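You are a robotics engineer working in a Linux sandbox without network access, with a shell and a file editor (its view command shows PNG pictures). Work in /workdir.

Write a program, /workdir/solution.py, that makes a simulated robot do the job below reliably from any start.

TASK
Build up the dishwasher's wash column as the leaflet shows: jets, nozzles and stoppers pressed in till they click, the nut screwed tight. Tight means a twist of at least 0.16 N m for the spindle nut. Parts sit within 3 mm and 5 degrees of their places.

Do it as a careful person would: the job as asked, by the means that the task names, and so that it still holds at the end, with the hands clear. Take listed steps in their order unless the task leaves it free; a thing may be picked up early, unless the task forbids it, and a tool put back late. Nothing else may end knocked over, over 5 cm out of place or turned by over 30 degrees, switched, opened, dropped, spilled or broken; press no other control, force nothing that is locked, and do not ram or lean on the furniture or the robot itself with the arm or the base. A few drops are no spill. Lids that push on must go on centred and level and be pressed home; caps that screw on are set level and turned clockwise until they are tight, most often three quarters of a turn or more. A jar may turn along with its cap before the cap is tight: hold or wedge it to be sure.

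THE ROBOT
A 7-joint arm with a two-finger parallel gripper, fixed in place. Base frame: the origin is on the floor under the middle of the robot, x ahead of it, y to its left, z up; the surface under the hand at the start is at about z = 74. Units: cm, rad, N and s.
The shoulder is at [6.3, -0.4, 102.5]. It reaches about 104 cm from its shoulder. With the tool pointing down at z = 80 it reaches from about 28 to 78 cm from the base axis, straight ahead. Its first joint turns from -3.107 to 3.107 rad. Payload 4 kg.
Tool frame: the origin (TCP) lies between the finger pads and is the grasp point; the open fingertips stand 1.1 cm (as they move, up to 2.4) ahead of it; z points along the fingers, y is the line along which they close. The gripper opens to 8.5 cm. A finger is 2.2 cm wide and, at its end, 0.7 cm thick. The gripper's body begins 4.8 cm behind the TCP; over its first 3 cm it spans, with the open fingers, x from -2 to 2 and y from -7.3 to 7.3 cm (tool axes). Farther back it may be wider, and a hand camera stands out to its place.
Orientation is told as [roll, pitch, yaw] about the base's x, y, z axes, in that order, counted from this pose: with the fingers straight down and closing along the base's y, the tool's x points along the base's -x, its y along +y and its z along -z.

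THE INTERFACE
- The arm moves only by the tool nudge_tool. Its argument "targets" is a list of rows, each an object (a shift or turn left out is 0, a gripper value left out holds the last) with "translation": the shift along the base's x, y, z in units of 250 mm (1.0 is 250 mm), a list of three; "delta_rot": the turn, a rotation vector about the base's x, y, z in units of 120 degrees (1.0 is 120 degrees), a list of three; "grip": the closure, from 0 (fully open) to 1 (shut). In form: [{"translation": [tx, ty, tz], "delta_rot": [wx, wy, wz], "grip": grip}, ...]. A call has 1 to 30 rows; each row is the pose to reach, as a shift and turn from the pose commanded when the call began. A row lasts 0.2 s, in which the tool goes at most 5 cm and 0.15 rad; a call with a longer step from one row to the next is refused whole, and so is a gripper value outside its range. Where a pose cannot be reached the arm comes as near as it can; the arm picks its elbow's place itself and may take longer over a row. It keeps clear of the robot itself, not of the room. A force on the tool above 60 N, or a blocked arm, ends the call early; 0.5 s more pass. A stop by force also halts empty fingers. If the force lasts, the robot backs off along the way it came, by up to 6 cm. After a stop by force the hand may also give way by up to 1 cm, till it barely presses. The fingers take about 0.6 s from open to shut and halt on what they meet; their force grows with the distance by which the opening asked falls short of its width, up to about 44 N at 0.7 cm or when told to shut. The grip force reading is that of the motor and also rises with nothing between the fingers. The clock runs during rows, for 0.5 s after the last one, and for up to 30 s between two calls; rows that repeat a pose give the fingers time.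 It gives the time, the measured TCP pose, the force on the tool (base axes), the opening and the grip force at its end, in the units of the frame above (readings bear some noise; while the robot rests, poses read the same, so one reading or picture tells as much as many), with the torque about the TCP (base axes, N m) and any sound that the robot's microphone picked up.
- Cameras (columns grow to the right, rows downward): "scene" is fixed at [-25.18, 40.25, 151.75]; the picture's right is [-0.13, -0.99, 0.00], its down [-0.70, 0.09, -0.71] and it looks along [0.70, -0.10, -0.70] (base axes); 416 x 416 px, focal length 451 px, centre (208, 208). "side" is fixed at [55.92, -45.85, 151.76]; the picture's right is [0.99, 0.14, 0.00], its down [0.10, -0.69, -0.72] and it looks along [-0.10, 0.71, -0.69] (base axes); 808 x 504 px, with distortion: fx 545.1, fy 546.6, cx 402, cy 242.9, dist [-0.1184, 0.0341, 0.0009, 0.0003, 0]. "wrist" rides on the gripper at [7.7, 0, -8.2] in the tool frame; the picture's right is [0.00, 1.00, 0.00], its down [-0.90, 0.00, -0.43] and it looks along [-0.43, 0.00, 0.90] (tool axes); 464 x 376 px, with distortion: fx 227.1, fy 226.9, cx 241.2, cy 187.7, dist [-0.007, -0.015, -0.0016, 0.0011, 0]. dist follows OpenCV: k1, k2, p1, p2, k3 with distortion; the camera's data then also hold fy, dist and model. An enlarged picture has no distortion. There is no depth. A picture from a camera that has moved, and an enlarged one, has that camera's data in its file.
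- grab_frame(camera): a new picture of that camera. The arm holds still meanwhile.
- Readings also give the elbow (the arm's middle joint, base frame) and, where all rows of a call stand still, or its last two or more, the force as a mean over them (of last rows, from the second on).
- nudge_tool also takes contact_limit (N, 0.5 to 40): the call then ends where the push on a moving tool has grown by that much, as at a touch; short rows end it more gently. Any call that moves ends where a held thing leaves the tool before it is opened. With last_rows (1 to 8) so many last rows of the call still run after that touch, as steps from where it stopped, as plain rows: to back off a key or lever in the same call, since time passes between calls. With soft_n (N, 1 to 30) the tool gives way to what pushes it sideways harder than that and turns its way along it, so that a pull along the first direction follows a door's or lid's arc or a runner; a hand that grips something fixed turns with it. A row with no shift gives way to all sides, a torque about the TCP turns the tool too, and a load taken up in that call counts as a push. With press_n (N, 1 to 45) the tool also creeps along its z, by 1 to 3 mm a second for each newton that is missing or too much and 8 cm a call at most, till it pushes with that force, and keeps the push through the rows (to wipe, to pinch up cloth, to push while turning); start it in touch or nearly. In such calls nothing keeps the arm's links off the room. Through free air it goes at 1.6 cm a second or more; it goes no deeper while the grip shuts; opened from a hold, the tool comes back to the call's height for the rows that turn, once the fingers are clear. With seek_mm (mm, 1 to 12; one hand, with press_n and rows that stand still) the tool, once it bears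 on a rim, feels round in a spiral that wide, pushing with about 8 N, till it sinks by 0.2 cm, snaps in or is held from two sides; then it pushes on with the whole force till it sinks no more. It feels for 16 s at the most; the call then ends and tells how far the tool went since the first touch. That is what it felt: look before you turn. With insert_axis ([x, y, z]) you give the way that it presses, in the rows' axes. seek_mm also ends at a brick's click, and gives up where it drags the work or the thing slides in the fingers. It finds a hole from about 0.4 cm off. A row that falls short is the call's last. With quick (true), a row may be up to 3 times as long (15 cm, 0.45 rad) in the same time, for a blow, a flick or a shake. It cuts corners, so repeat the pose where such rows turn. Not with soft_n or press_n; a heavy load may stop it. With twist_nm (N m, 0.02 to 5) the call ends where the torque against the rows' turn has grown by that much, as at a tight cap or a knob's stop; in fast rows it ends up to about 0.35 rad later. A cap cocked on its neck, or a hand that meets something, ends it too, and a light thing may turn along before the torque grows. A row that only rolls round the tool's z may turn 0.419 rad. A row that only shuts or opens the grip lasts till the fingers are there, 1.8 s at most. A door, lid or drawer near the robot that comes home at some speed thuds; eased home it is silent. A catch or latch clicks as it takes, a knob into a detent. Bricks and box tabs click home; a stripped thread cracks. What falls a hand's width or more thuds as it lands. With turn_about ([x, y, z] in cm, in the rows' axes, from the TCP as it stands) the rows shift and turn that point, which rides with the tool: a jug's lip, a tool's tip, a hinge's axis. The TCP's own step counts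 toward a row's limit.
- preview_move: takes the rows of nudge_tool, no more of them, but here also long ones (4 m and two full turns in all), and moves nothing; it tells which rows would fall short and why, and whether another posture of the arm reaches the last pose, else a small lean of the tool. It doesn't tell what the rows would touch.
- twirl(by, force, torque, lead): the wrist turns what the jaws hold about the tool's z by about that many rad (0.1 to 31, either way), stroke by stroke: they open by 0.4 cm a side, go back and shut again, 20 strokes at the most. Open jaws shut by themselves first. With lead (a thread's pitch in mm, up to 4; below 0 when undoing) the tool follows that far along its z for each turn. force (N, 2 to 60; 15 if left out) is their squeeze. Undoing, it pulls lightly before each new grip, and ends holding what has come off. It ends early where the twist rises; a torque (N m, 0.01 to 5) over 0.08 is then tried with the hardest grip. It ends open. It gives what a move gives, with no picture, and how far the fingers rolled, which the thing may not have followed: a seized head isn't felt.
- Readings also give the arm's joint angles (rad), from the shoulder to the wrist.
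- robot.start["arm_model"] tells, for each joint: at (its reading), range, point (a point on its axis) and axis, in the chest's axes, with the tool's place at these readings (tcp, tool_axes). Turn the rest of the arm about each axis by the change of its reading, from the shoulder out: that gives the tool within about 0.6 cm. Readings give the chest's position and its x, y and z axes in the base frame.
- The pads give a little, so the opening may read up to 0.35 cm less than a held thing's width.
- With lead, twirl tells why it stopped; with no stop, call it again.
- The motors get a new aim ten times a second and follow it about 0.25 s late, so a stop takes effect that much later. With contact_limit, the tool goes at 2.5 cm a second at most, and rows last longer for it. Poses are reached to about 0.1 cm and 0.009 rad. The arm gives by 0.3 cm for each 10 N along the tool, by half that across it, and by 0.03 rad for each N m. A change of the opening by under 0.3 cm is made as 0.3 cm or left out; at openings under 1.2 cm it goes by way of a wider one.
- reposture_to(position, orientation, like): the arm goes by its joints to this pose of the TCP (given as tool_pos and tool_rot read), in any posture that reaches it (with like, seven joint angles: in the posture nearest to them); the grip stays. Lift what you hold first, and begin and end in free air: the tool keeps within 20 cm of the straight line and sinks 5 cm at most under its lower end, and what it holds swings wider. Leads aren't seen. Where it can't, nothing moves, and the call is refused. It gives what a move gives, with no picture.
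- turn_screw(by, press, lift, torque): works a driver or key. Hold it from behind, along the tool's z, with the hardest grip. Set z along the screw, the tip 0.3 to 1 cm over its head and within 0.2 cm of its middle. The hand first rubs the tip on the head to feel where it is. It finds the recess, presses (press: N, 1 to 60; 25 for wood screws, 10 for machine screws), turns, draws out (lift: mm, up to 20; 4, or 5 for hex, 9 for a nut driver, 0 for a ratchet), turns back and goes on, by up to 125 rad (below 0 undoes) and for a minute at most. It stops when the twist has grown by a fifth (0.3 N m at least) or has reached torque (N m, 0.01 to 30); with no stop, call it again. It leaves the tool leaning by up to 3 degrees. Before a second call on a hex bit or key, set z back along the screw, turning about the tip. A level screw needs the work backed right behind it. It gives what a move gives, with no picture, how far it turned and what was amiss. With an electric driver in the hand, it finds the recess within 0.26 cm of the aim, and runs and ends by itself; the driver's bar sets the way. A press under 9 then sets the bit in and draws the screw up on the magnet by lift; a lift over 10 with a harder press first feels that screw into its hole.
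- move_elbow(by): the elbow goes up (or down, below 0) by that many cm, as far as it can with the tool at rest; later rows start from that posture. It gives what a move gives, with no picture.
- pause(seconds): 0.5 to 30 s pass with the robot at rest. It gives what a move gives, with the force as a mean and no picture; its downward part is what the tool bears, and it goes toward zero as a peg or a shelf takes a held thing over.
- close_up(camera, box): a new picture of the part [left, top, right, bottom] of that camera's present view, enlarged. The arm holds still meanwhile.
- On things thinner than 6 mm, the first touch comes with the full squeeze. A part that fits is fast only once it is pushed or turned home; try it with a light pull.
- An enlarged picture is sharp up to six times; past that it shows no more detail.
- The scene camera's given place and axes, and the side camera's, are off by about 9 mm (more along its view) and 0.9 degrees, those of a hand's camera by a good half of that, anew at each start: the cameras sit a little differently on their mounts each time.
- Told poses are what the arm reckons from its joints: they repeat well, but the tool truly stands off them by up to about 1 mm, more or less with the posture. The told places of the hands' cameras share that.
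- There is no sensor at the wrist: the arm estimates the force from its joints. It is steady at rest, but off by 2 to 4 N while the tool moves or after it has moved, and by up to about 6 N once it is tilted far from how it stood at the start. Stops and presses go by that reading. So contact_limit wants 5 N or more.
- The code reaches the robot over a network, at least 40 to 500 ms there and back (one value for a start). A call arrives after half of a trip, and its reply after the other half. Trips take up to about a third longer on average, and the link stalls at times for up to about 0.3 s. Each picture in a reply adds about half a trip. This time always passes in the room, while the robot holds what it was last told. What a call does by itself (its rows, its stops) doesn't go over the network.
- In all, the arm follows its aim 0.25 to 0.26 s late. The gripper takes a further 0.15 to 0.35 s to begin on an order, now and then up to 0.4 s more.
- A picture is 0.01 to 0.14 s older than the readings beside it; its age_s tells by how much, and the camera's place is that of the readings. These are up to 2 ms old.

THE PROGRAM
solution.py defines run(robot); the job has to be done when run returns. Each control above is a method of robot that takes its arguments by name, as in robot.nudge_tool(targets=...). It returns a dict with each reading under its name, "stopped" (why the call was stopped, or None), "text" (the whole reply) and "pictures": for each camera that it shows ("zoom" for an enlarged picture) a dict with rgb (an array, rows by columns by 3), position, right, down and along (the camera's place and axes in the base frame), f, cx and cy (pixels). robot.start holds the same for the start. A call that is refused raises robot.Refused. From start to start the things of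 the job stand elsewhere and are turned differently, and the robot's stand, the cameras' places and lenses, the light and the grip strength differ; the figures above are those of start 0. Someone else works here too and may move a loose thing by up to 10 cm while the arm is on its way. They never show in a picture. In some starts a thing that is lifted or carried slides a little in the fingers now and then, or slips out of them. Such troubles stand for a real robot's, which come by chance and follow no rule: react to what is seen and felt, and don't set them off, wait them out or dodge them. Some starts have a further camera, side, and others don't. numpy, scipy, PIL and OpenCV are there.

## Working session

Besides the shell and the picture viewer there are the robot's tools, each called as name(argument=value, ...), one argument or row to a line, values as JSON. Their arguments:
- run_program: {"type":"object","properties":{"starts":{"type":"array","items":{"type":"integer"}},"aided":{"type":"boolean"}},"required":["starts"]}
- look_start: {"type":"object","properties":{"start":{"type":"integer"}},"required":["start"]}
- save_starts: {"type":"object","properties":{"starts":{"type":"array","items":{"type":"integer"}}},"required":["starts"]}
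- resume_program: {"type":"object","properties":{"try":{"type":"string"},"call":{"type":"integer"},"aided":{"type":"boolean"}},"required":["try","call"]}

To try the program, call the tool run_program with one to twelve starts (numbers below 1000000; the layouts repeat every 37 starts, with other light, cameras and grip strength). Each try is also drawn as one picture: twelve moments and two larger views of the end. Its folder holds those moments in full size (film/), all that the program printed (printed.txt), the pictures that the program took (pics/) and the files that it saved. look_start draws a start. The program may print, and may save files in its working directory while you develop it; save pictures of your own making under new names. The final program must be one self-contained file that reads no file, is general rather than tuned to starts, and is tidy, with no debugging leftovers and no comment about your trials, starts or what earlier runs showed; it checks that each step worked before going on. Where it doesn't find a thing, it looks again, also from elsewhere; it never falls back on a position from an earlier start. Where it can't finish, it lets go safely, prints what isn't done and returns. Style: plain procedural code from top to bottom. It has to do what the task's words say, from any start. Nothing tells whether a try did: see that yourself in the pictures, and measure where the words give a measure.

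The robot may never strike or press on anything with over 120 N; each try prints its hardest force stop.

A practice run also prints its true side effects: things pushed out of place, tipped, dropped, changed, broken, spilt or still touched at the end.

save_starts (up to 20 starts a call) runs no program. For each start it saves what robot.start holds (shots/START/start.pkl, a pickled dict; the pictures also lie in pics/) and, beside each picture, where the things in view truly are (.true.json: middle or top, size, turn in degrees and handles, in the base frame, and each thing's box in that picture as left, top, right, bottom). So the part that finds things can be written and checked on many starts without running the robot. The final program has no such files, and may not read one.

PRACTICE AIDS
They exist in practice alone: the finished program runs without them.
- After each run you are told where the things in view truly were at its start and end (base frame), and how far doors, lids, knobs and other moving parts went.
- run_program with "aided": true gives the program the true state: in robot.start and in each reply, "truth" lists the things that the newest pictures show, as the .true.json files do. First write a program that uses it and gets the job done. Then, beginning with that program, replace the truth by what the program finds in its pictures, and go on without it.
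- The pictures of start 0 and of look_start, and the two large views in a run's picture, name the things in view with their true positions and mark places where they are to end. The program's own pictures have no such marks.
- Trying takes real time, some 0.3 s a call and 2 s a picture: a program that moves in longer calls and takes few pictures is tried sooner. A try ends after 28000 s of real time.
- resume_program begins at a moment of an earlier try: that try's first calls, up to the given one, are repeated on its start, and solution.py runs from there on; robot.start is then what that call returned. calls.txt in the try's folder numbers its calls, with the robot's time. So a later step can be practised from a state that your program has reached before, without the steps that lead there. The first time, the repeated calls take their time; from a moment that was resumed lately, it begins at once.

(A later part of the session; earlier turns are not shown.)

```bash
cd /workdir/dev; ls -la; wc -l [a-z]_*.py; cat a_head.py b_geom.py
```

```text
total 264
drwxr-xr-x 2 agent agent  4096 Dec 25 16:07 .
drwxr-xr-x 7 agent agent  4096 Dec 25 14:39 ..
-rw-r--r-- 1 agent agent  2753 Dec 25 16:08 a_head.py
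-rw-r--r-- 1 agent agent  4134 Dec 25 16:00 b_geom.py
-rw-r--r-- 1 agent agent  4853 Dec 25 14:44 base.py
-rwxr-xr-x 1 agent agent   141 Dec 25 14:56 bx.sh
-rw-r--r-- 1 agent agent  7139 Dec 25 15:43 c_pic.py
-rw-r--r-- 1 agent agent   288 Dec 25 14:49 cal0.npy
-rw-r--r-- 1 agent agent  1545 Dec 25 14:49 cal1.py
-rw-r--r-- 1 agent agent   288 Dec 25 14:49 cal12.npy
-rw-r--r-- 1 agent agent   288 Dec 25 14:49 cal19.npy
-rw-r--r-- 1 agent agent  1119 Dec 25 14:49 cal2.py
-rw-r--r-- 1 agent agent   288 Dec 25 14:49 cal3.npy
-rw-r--r-- 1 agent agent   897 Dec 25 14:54 cal3.py
-rw-r--r-- 1 agent agent   288 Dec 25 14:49 cal4.npy
-rw-r--r-- 1 agent agent   288 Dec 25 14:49 cal6.npy
-rw-r--r-- 1 agent agent  6671 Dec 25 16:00 d_hand.py
-rw-r--r-- 1 agent agent  1506 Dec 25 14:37 e1.py
-rw-r--r-- 1 agent agent  2361 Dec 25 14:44 e2.py
-rw-r--r-- 1 agent agent  1834 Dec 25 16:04 e_cal.py
-rw-r--r-- 1 agent agent   208 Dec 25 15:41 err0.npy
-rw-r--r-- 1 agent agent   208 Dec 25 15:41 err12.npy
-rw-r--r-- 1 agent agent   208 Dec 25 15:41 err19.npy
-rw-r--r-- 1 agent agent   208 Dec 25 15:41 err3.npy
-rw-r--r-- 1 agent agent   208 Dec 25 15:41 err4.npy
-rw-r--r-- 1 agent agent   208 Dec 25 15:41 err6.npy
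-rw-r--r-- 1 agent agent  3966 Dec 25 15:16 f_look.py
-rw-r--r-- 1 agent agent  7224 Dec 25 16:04 g_room.py
-rw-r--r-- 1 agent agent   739 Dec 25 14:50 geo1.py
-rw-r--r-- 1 agent agent  5568 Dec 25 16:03 h_find.py
-rw-r--r-- 1 agent agent 11811 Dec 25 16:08 i_survey.py
-rw-r--r-- 1 agent agent   616 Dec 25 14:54 lib.py
-rw-r--r-- 1 agent agent  1361 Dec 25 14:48 mont.py
-rw-r--r-- 1 agent agent   943 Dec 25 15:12 mos.py
-rw-r--r-- 1 agent agent  3531 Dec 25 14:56 p1.py
-rw-r--r-- 1 agent agent  2127 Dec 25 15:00 p2.py
-rw-r--r-- 1 agent agent  2039 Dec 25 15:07 p3.py
-rw-r--r-- 1 agent agent  3180 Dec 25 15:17 p4.py
-rw-r--r-- 1 agent agent   979 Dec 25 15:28 p5.py
-rw-r--r-- 1 agent agent  1176 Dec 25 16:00 p6.py
-rw-r--r-- 1 agent agent  2008 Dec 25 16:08 p7.py
-rw-r--r-- 1 agent agent   727 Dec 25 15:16 t1.py
-rw-r--r-- 1 agent agent  1708 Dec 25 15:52 t10.py
-rw-r--r-- 1 agent agent  1719 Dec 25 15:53 t11.py
-rw-r--r-- 1 agent agent   644 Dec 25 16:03 t12.py
-rw-r--r-- 1 agent agent  1632 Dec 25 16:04 t13.py
-rw-r--r-- 1 agent agent  1098 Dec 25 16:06 t14.py
-rw-r--r-- 1 agent agent   517 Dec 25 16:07 t15.py
-rw-r--r-- 1 agent agent   329 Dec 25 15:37 t2.py
-rw-r--r-- 1 agent agent   852 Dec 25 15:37 t3.py
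-rw-r--r-- 1 agent agent   815 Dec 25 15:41 t4.py
-rw-r--r-- 1 agent agent  1534 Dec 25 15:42 t5.py
-rw-r--r-- 1 agent agent  1511 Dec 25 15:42 t6.py
-rw-r--r-- 1 agent agent  1615 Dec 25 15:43 t7.py
-rw-r--r-- 1 agent agent  1428 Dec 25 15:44 t8.py
-rw-r--r-- 1 agent agent   776 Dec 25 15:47 t9.py
-rw-r--r-- 1 agent agent  4051 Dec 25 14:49 vis0.py
-rw-r--r-- 1 agent agent  2733 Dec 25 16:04 z_exp.py
   54 a_head.py
   97 b_geom.py
  137 c_pic.py
  154 d_hand.py
   36 e_cal.py
   69 f_look.py
  155 g_room.py
   92 h_find.py
  206 i_survey.py
   60 z_exp.py
 1060 total
"""Builds up the dishwasher's wash column in the order of the leaflet.

Lengths are in cm, angles in rad, forces in N. A pose is a position and a rotation matrix. The
hand's attitude is told by its heading (where the side with the camera points) and its lean about
the closing line (above 0 the camera is on the upper side).
"""
import cv2
import numpy as np
from scipy.optimize import least_squares
from scipy.spatial.transform import Rotation

UP = np.array([0.0, 0.0, 1.0])

# Turned parts as (radius, height) outlines. Height 0 is the face that a part is seated on.
PROFILE = {
    'jet': [(0, -0.8), (0.33, -0.8), (0.45, -0.68), (0.45, 0), (0.8, 0), (0.8, 1.1), (0.48, 1.4), (0, 1.4)],
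    'nozzle': [(0, -0.8), (0.2, -0.8), (0.32, -0.68), (0.32, 0), (0.7, 0), (0.7, 1.1), (0.42, 1.4), (0, 1.4)],
    'stopper': [(0, -0.8), (0.48, -0.8), (0.6, -0.68), (0.6, 0), (1.0, 0), (1.0, 1.1), (0, 1.3)],
    'bung': [(0, -2.2), (0.88, -2.2), (1.0, -2.08), (1.0, 0), (1.3, 0), (1.3, 1.25), (1.15, 1.4), (0, 1.4)],
    'ring': [(0.65, 0), (1.6, 0), (1.6, 0.8), (0.65, 0.8)],
    'bush': [(0.65, 0), (1.2, 0), (1.2, 1.6), (0.65, 1.6)],
    'nut': [(0.62, 0), (1.6, 0), (1.6, 1.5), (0.62, 1.5)],
    'cup': [(0, 0), (2.15, 0), (2.15, 3.4), (1.95, 3.4), (1.95, 0.2), (0, 0.2)],
}
COLOURED, TWO_SIDED = ('jet', 'nozzle', 'stopper', 'bung'), ('ring', 'bush', 'nut')
# Spray arms, from the middle of the upper face; holes are (distance from the hub, radius).
ARM = {
    'wash arm': dict(length=32.0, width=3.0, depth=1.6, hub=(1.5, 1.0), holes=[(5.2, 0.52), (10.0, 0.52), (14.4, 0.67)]),
    'rinse arm': dict(length=29.0, width=2.2, depth=1.2, hub=(1.15, 0.8), holes=[(6.5, 0.38), (13.0, 0.38)]),
}
# The column, from the middle of its block's upper face.
BLOCK = (20.0, 14.0, 3.0)
CUP_WELLS, CUP_WELL_RADIUS = [(6.2, 1.2), (-6.2, 1.2)], 2.275
BUNG_WELL, BUNG_WELL_RADIUS = (0.0, -4.7), 1.075
BOSS_HEIGHT, SPINDLE_HEIGHT = 2.0, 11.35

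# The trays, from the middle of the floor: the rack's middle and length, its holes, and the side of the arm's two rests.
TRAY = {
    'wash tray': dict(rack=(0.0, 27.8), holes=[(-12.5, 0.5), (-7.5, 0.5), (-2.5, 0.5), (2.5, 0.5), (7.5, 0.65), (12.5, 0.65)], rests=7.0),
    'rinse tray': dict(rack=(-5.0, 17.8), holes=[(-12.5, 0.36), (-7.5, 0.36), (-2.5, 0.36), (2.5, 0.36)], rests=-7.0),
}
TRAY_SIZE, TRAY_FLOOR, RIM = (34.0, 22.0), 0.4, 0.4
# How many there are of each part, in the order in which they are looked for.
COUNT = {'wash arm': 1, 'rinse arm': 1, 'jet': 4, 'stopper': 2, 'bung': 1, 'ring': 2, 'bush': 1, 'nozzle': 4, 'cup': 2, 'nut': 1}

state = {}


class Setback(Exception):
    """A move went wrong, and the step has to be taken up anew."""


class Unfinished(Exception):
    """The job cannot be carried on."""


# ---------------------------------------------------------------- geometry

def wrap(angle):
    return (angle + np.pi) % (2 * np.pi) - np.pi


def unit(vector):
    return vector / np.linalg.norm(vector, axis=-1, keepdims=True)


def flat(angle):
    return np.array([np.cos(angle), np.sin(angle), 0.0])


def bearing(vector):
    return np.arctan2(vector[1], vector[0])


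def apart(first, second):
    """The distance between points as seen from above."""
    return np.linalg.norm(np.subtract(first, second)[..., :2], axis=-1)


def turned(vector):
    return Rotation.from_rotvec(vector).as_matrix()


def turn_between(first, second):
    return Rotation.from_matrix(second @ first.T).as_rotvec()


def frame_along(axis):
    """A rotation whose z is the given axis."""
    side = unit(np.cross([1, 0, 0] if abs(axis[2]) > 0.7 else UP, axis))
    return np.stack([side, np.cross(axis, side), axis], 1)


def circle(x, y, z, radius, count=32):
    """Edge samples, each a point and its tangent."""
    a = (np.arange(count) + 0.5) * 2 * np.pi / count
    return np.stack([x + radius * np.cos(a), y + radius * np.sin(a), z + 0 * a, -np.sin(a), np.cos(a), 0 * a], 1)


def segment(start, end, spacing):
    start, run = np.array(start, float), np.subtract(end, start)
    count = max(2, int(np.linalg.norm(run) / spacing))
    return np.hstack([start + np.outer((np.arange(count) + 0.5) / count, run), np.tile(unit(run), (count, 1))])


def rectangle(length, width, z, spacing=0.5, x=0.0, y=0.0):
    corners = [(x + a * length / 2, y + b * width / 2, z) for a, b in ((-1, -1), (1, -1), (1, 1), (-1, 1))]
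    return np.vstack([segment(corners[i - 1], corners[i], spacing) for i in range(4)])


def placed(edges, pos, rot):
    return np.hstack([edges[:, :3] @ rot.T + pos, edges[:, 3:] @ rot.T])


def inside_part(kind, points):
    """Which points, in a turned part's own frame, lie in its material."""
    if ('section', kind) not in state:
        section = np.zeros((400, 150), np.uint8)
        cv2.fillPoly(section, [np.int32(np.round(np.array(PROFILE[kind]) * 50 + [0, 150]))], 1)
        state['section', kind] = cv2.erode(section, np.ones((3, 3), np.uint8)) > 0
    r = np.clip(np.hypot(points[..., 0], points[..., 1]) * 50 + 0.5, 0, 149).astype(int)
    return state['section', kind][np.clip(points[..., 2] * 50 + 150.5, 0, 399).astype(int), r]


def outline(kind, eye):
    """The edges of a thing that show from the point eye, both in the thing's own frame."""
    if kind == 'column':
        return np.vstack([rectangle(*BLOCK[:2], 0), circle(*BUNG_WELL, 0, BUNG_WELL_RADIUS, 24),
                          circle(0, 0, BOSS_HEIGHT, 1.7, 24), circle(0, 0, SPINDLE_HEIGHT, 0.5, 16)]
                         + [circle(x, y, 0, CUP_WELL_RADIUS, 40) for x, y in CUP_WELLS])
    if kind in TRAY:
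        tray = TRAY[kind]
        return np.vstack([rectangle(tray['rack'][1], 2.4, 1.0, x=tray['rack'][0])] + [circle(x, 0, 1.0, r, 12) for x, r in tray['holes']]
                         + [rectangle(0.8, 4.4, 0.8, x=x, y=tray['rests']) for x in (-11, 11)])
    if kind in ARM:
        arm = ARM[kind]
        radius, height = arm['hub']
        rim = rectangle(arm['length'], arm['width'], 0, 0.3)
        return np.vstack([rim[np.abs(rim[:, 0]) > radius + 0.5], circle(0, 0, height, radius), circle(0, 0, height, 0.67, 20)]
                         + [circle(side * x, 0, 0, r, 20) for x, r in arm['holes'] for side in (-1, 1)])
    profile = PROFILE[kind]
    edges = [circle(0, 0, z, r, int(16 + 20 * r)) for r, z in profile if r > 0]
    for (r0, z0), (r1, z1) in zip(profile, profile[1:]):
        if z1 - z0 > 0.25:
            cosine = (r0 + (r1 - r0) * (eye[2] - z0) / (z1 - z0)) / max(np.hypot(eye[0], eye[1]), 1e-6)
            for side in (-1, 1) if abs(cosine) < 1 else ():
                way = flat(bearing(eye) + side * np.arccos(cosine))
                edges.append(segment(r0 * way + z0 * UP, r1 * way + z1 * UP, 0.1))
    edges = np.vstack(edges)
    sight = edges[:, None, :3] + np.geomspace(0.08, 5, 30)[:, None] * unit(eye - edges[:, :3])[:, None]
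    return edges[~inside_part(kind, sight).any(1)]
```

```bash
cd /workdir/dev; cat c_pic.py d_hand.py
```

```text
# ---------------------------------------------------------------- pictures

def as_view(picture):
    """A picture with its camera's place as told, and as corrected by the calibration."""
    left, _, right = np.linalg.svd(np.stack([picture['right'], picture['down'], picture['along']], 1))
    view = dict(picture, told=(np.array(picture['position'], float), left @ right), hand=(state['pos'], state['rot']),
                width=state['width'], smooth=cv2.GaussianBlur(picture['rgb'].astype(np.float32), (0, 0), 1.0))
    return corrected(view, state['camera error'])


def corrected(view, error):
    pos, rot = view['told']
    return dict(view, pos=pos + rot @ error[:3], rot=rot @ turned(error[3:]))


def project(view, points):
    local = (np.asarray(points, float) - view['pos']) @ view['rot']
    depth = np.maximum(local[..., 2], 1e-3)
    return np.stack([view['cx'] - 0.5 + view['f'] * local[..., 0] / depth,
                     view['cy'] - 0.5 + view['f'] * local[..., 1] / depth], -1)


def sight_lines(view, pixels):
    x, y = np.moveaxis((np.asarray(pixels, float) + 0.5 - [view['cx'], view['cy']]) / view['f'], -1, 0)
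    return unit(np.stack([x, y, np.ones_like(x)], -1) @ view['rot'].T)


def on_level(view, pixels, z):
    rays = sight_lines(view, pixels)
    return view['pos'] + rays * ((z - view['pos'][2]) / rays[..., 2])[..., None]


def in_picture(view, pixels, margin=0):
    height, width = view['rgb'].shape[:2]
    return np.all((pixels >= margin) & (pixels <= [width - 1 - margin, height - 1 - margin]), -1)


def sample(image, pixels):
    pixels = np.clip(pixels, -9, 9999).astype(np.float32)
    return cv2.remap(image, pixels[..., 0], pixels[..., 1], cv2.INTER_LINEAR)


def pixels_and_normals(view, edges):
    pixels = project(view, edges[:, :3])
    along = unit(project(view, edges[:, :3] + 0.01 * edges[:, 3:]) - pixels + 1e-9)
    return pixels, along[:, ::-1] * [1, -1]


def snap(view, edges, reach, shift=0):
    """For each edge sample: the picture's nearest clear edge, its normal and a weight."""
    pixels, normals = pixels_and_normals(view, edges)
    pixels = pixels + shift
    steps = np.arange(-int(reach) - 3, int(reach) + 4)
    strip = sum(sample(view['smooth'], pixels[:, None] + steps[:, None] * normals[:, None] + aside * (normals[:, ::-1] * [-1, 1])[:, None])
                for aside in (-1.5, 0, 1.5)) / 3
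    slope = np.linalg.norm(strip[:, 2:] - strip[:, :-2], axis=-1) / 2
    middle, steps = slope[:, 1:-1], steps[2:-2]
    merit = np.sqrt(middle) * (middle >= slope[:, :-2]) * (middle > slope[:, 2:]) * np.exp(-0.5 * (steps / reach) ** 2)
    best, rows = merit.argmax(1), np.arange(len(edges))
    before, peak, after = (slope[rows, best + k] for k in range(3))
    offset = steps[best] + np.clip(0.5 * (before - after) / np.minimum(before - 2 * peak + after, -1e-6), -0.5, 0.5)
    weight = np.clip((peak - 1.0) / 3, 0, 1) * (merit.max(1) > 0) * in_picture(view, pixels, reach + 4)
    return pixels + offset[:, None] * normals, normals, weight


def best_shift(view, edges, reach, stride=2):
    """The shift in the picture that lays the edge samples best on its edges, and how well (0 to 1)."""
    if ('grain', stride) not in view:
        soft = cv2.GaussianBlur(view['smooth'], (0, 0), 0.5 * stride)
        dx, dy = (cv2.Sobel(soft, cv2.CV_32F, *order)[::stride, ::stride] / 8 for order in ((1, 0), (0, 1)))
        scale = (dx * dx + dy * dy).sum(-1) + 4
        view['grain', stride] = np.dstack([(dx * dx - dy * dy).sum(-1) / scale, 2 * (dx * dy).sum(-1) / scale])
    pixels, normals = pixels_and_normals(view, edges)
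    count = int(reach / stride)
    cells = np.round(pixels / stride).astype(int)
    grain = cv2.copyMakeBorder(view['grain', stride], *[2 * count] * 4, cv2.BORDER_CONSTANT)
    total = np.zeros((2 * count + 1, 2 * count + 1), np.float32)
    for (x, y), (nx, ny) in zip(cells + count, normals):
        patch = grain[y:y + 2 * count + 1, x:x + 2 * count + 1]
        if min(x, y) >= 0 and patch.shape[:2] == total.shape:
            total += patch[..., 0] * np.float32(nx * nx - ny * ny) + patch[..., 1] * np.float32(2 * nx * ny)
    y, x = np.unravel_index(total.argmax(), total.shape)
    return stride * np.array([x - count, y - count]), total.max() / len(edges)


def behind_fingers(view, points):
    """Which points the fingers hide in a picture of the hand's camera."""
    pos, rot = view['hand']
    eye, local = (view['pos'] - pos) @ rot, (points - pos) @ rot
    hidden = np.zeros(len(points), bool)
    for low, high in hand_boxes(view['width'], 0.3)[:FINGER_BOXES]:
        near, far = np.sort([(low - 0.04 - eye) / (local - eye + 1e-9), (high + 0.04 - eye) / (local - eye + 1e-9)], 0)
        hidden |= near.max(1) < np.minimum(far.min(1), 1)
    return hidden


def seen_edges(view, kind, pos, rot, hidden=None):
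    """The edge samples of a thing that show in the view, in the thing's own frame."""
    edges = outline(kind, (view['pos'] - pos) @ rot)
    points = edges[:, :3] @ rot.T + pos
    keep = ~behind_fingers(view, points) & in_picture(view, project(view, points), 6)
    return edges[keep if hidden is None else keep & ~hidden(view, edges[:, :3])]


def fit(views, kind, pos, rot, play, reaches=(5, 3, 2, 2), axes=np.eye(3), shifts=None, hidden=None):
    """Lays a thing's outline on the edges in the views.

    play tells how far it may be from the given pose, in shifts along and turns about the axes.
    Returns the pose and the share of the outline that the pictures bear out.
    """
    change, stiffness = np.zeros(6), 1 / np.array(play, float) ** 2
    start_pos, start_rot, share = pos, rot, 0.0
    for index, reach in enumerate(reaches):
        marks = []
        for number, view in enumerate(views):
            edges = seen_edges(view, kind, pos, rot, hidden)
            if len(edges) > 4:
                shift = shifts[number] if shifts and index == 0 else 0
                marks.append((view, edges[:, :3], *snap(view, placed(edges, pos, rot), reach, shift)))
        if not marks:
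            return pos, rot, 0.0
        for tolerance in (20 * reach if shifts and index == 0 else reach, reach / 2, reach / 3):
            rows, errors = [], []
            for view, points, found, normals, _ in marks:
                lever = points @ rot.T
                pixels = project(view, pos + lever)
                slope = np.stack([((project(view, pos + lever + 0.01 * way) - pixels) * normals).sum(1) * 100 for way in axes.T], 1)
                rows.append(np.hstack([slope, np.cross(lever @ axes, slope)]))
                errors.append(((found - pixels) * normals).sum(1))
            rows, errors, clear = np.vstack(rows), np.concatenate(errors), np.concatenate([m[4] for m in marks])
            weights = 0.3 * clear / (1 + (errors / tolerance) ** 2) ** 2
            change += np.linalg.solve(rows.T @ (weights[:, None] * rows) + np.diag(stiffness), rows.T @ (weights * errors) - stiffness * change)
            pos, rot = start_pos + axes @ change[:3], turned(axes @ change[3:]) @ start_rot
        share = np.mean(clear * (np.abs(errors) < 1.2))
    return pos, rot, share


# ---------------------------------------------------------------- the hand

SHOULDER = np.array([6.0, 0.0, 102.5])
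UPPER_ARM, FOREARM, WRIST_TO_TOOL = 42.1, 31.4, 31.0
CAMERA = np.array([7.7, 0.0, -8.2])
FULL_WIDTH, PAD_HALF_WIDTH = 8.5, 1.1
FINGER_BOXES = 7


def tip_reach(width):
    """How far the fingertips stand ahead of the tool point at this opening."""
    return np.interp(width, [0, 1.7, 3.0, 4.3, 6.0, 7.3, 8.5], [2.4, 2.39, 2.32, 2.19, 1.88, 1.55, 1.1])


def hand_boxes(width, link_gap=-1.6):
    """The hand as boxes in the tool frame: pads, fingers, links and palm, then wrist, camera and plug."""
    tip, half = tip_reach(width), width / 2
    boxes = []
    for x, inner, outer, back, front in ((1.1, half, half + 0.75, tip - 3.75, tip), (0.8, half + 0.7, half + 1.45, tip - 3.75, tip - 0.9),
                                         (1.95, max(half + link_gap, 0.1), 6.3 + half / 4, -7.8, tip - 3.6)):
        boxes += [([-x, inner, back], [x, outer, front]), ([-x, -outer, back], [x, -inner, front])]
    boxes += [([-2.0, -4.0, -8.0], [2.0, 4.0, -4.8]), ([-4.0, -4.0, -12.0], [4.0, 4.0, -7.8]), ([-4.7, -4.7, -36.0], [4.7, 4.7, -12.0]),
              ([4.0, -1.4, -11.2], [10.1, 1.4, -7.5]), ([4.0, -4.6, -16.0], [7.6, 4.6, -11.2]), ([-6.4, -1.6, -13.0], [-4.0, 1.6, -8.4])]
    return np.array(boxes)


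def attitude(heading, lean=0.0):
    return turned((heading + np.pi) * UP) @ turned([0, lean, 0]) @ np.diag([-1.0, 1.0, -1.0])


def heading_of(rot):
    return bearing(rot[:, 1]) + np.pi / 2


def lean_of(rot):
    return np.arctan2(rot[:, 2] @ flat(heading_of(rot)), -rot[2, 2])


def azimuth(pos):
    return bearing(pos - SHOULDER)


def polar(radius, angle, z):
    return np.r_[SHOULDER[:2], z] + radius * flat(angle)


def posture(pos, rot):
    """The joint angles for a tool pose with the elbow up, or None beyond the arm's reach."""
    wrist = pos - WRIST_TO_TOOL * rot[:, 2] - SHOULDER
    span = np.linalg.norm(wrist)
    if not UPPER_ARM - FOREARM < span < UPPER_ARM + FOREARM:
        return None
    elbow = np.arccos((span ** 2 - UPPER_ARM ** 2 - FOREARM ** 2) / (2 * UPPER_ARM * FOREARM))
    shoulder = np.arccos(wrist[2] / span) - np.arctan2(FOREARM * np.sin(elbow), UPPER_ARM + FOREARM * np.cos(elbow))
    turn = bearing(wrist)
    forearm = np.sin(shoulder + elbow) * flat(turn) + np.cos(shoulder + elbow) * UP
    level, hinge = flat(turn + np.pi / 2), unit(np.cross(forearm, rot[:, 2]) + 1e-9)
    return np.array([turn, shoulder, 0.0, elbow, np.arctan2(np.cross(hinge, level) @ forearm, hinge @ level),
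                     np.arccos(forearm @ rot[:, 2]), np.arctan2(hinge @ rot[:, 0], -hinge @ rot[:, 1])])


def strain(pos, rot):
    """How near a pose takes the arm to its limits: 0 is easy, and from 1 on it is out of reach."""
    joints = posture(pos, rot)
    if joints is None:
        return 9.0
    elbow, twist, bend, roll = np.abs(joints[3:])
    return max(0, (0.8 - elbow) / 0.45, (elbow - 2.1) / 0.35, (twist - 1.6) / 0.6, (0.7 - bend) / 0.4, (bend - 1.6) / 0.35, (roll - 2.2) / 0.65)


def act(name, **arguments):
    reply = getattr(state['robot'], name)(**arguments)
    take_readings(reply)
    return reply


def take_readings(reply):
    if 'tool_pos' in reply:
        state['pos'], state['width'] = np.array(reply['tool_pos'], float), reply['width']
        state['rot'] = Rotation.from_euler('xyz', reply['tool_rot']).as_matrix() @ np.diag([-1.0, 1.0, -1.0])
        state['aim'], state['reply'] = (state['pos'], state['rot']), reply
    state['heard'] += str(reply.get('heard', ''))


def follow(path, width=None, **options):
    """Takes the tool through the poses of the path. Returns the last reply."""
    while path:
        pos, rot = state['aim']
        rows = []
        for to_pos, to_rot in path[:30]:
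            turn = turn_between(rot, to_rot)
            if np.linalg.norm(turn) > 2.8:
                break
            rows.append({'translation': ((to_pos - pos) / 25).tolist(), 'delta_rot': (turn / np.radians(120)).tolist()})
            if width is not None:
                rows[-1]['grip'] = float(np.clip(1 - width / FULL_WIDTH, 0, 1))
        reply = act('nudge_tool', targets=rows, **options)
        (pos, rot), path = path[len(rows) - 1], path[len(rows):]
        if reply['stopped']:
            break
        if np.linalg.norm(pos - state['pos']) < 0.13 and np.linalg.norm(turn_between(rot, state['rot'])) < 0.013:
            state['aim'] = (pos, rot)
        elif path and np.linalg.norm(pos - state['pos']) > 0.6:
            break
    return reply


def move(pos, rot=None, width=None, step=4.0, **options):
    """Goes straight to a pose, in rows of up to step cm."""
    start, start_rot = state['aim']
    turn = np.zeros(3) if rot is None else turn_between(start_rot, rot)
    count = int(max(np.linalg.norm(pos - start) / step, np.linalg.norm(turn) / 0.125)) + 1
    shares = np.arange(1, count + 1) / count
    return follow([(start + share * (pos - start), turned(share * turn) @ start_rot) for share in shares], width, **options)


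def shift(offset, step=4.0, **options):
    return move(state['aim'][0] + offset, None, step=step, **options)


def settle(pos, rot):
    """Goes to a pose and trims what the arm misses of it."""
    move(pos, rot)
    for _ in range(3):
        miss = pos - state['pos']
        if np.abs(miss).max() < 0.055 and np.linalg.norm(turn_between(rot, state['rot'])) < 0.011:
            break
        move(state['aim'][0] + np.clip(miss, -0.04, 0.04) if np.abs(miss).max() < 0.1 else pos, rot)
    return np.linalg.norm(pos - state['pos']) < 0.2


def set_width(width):
    return follow([state['aim']], width)


def picture_of(point, span):
    """An enlarged picture from the hand's camera, about span cm wide at the point."""
    lens = state['lens']
    view = corrected(dict(lens, told=(state['pos'] + state['rot'] @ lens['pos'], state['rot'] @ lens['rot'])), state['camera error'])
    size = np.array(lens['size'], float)
    half = size / 2 * np.clip(span * lens['f'] / ((point - view['pos']) @ view['rot'][:, 2]) / size[0], 1 / 6, 0.95)
    middle = np.clip(project(view, point), half, size - half)
    aim = state['aim']
    picture = act('close_up', camera='wrist', box=np.r_[middle - half, middle + half].tolist())['pictures']['zoom']
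    state['aim'] = aim
    return as_view(picture)


def note_lens(picture):
    axes = np.stack([picture['right'], picture['down'], picture['along']], 1)
    state['lens'] = dict(pos=(picture['position'] - state['pos']) @ state['rot'], rot=state['rot'].T @ axes, f=picture['f'],
                         cx=picture['cx'], cy=picture['cy'], size=picture['rgb'].shape[1::-1])
```

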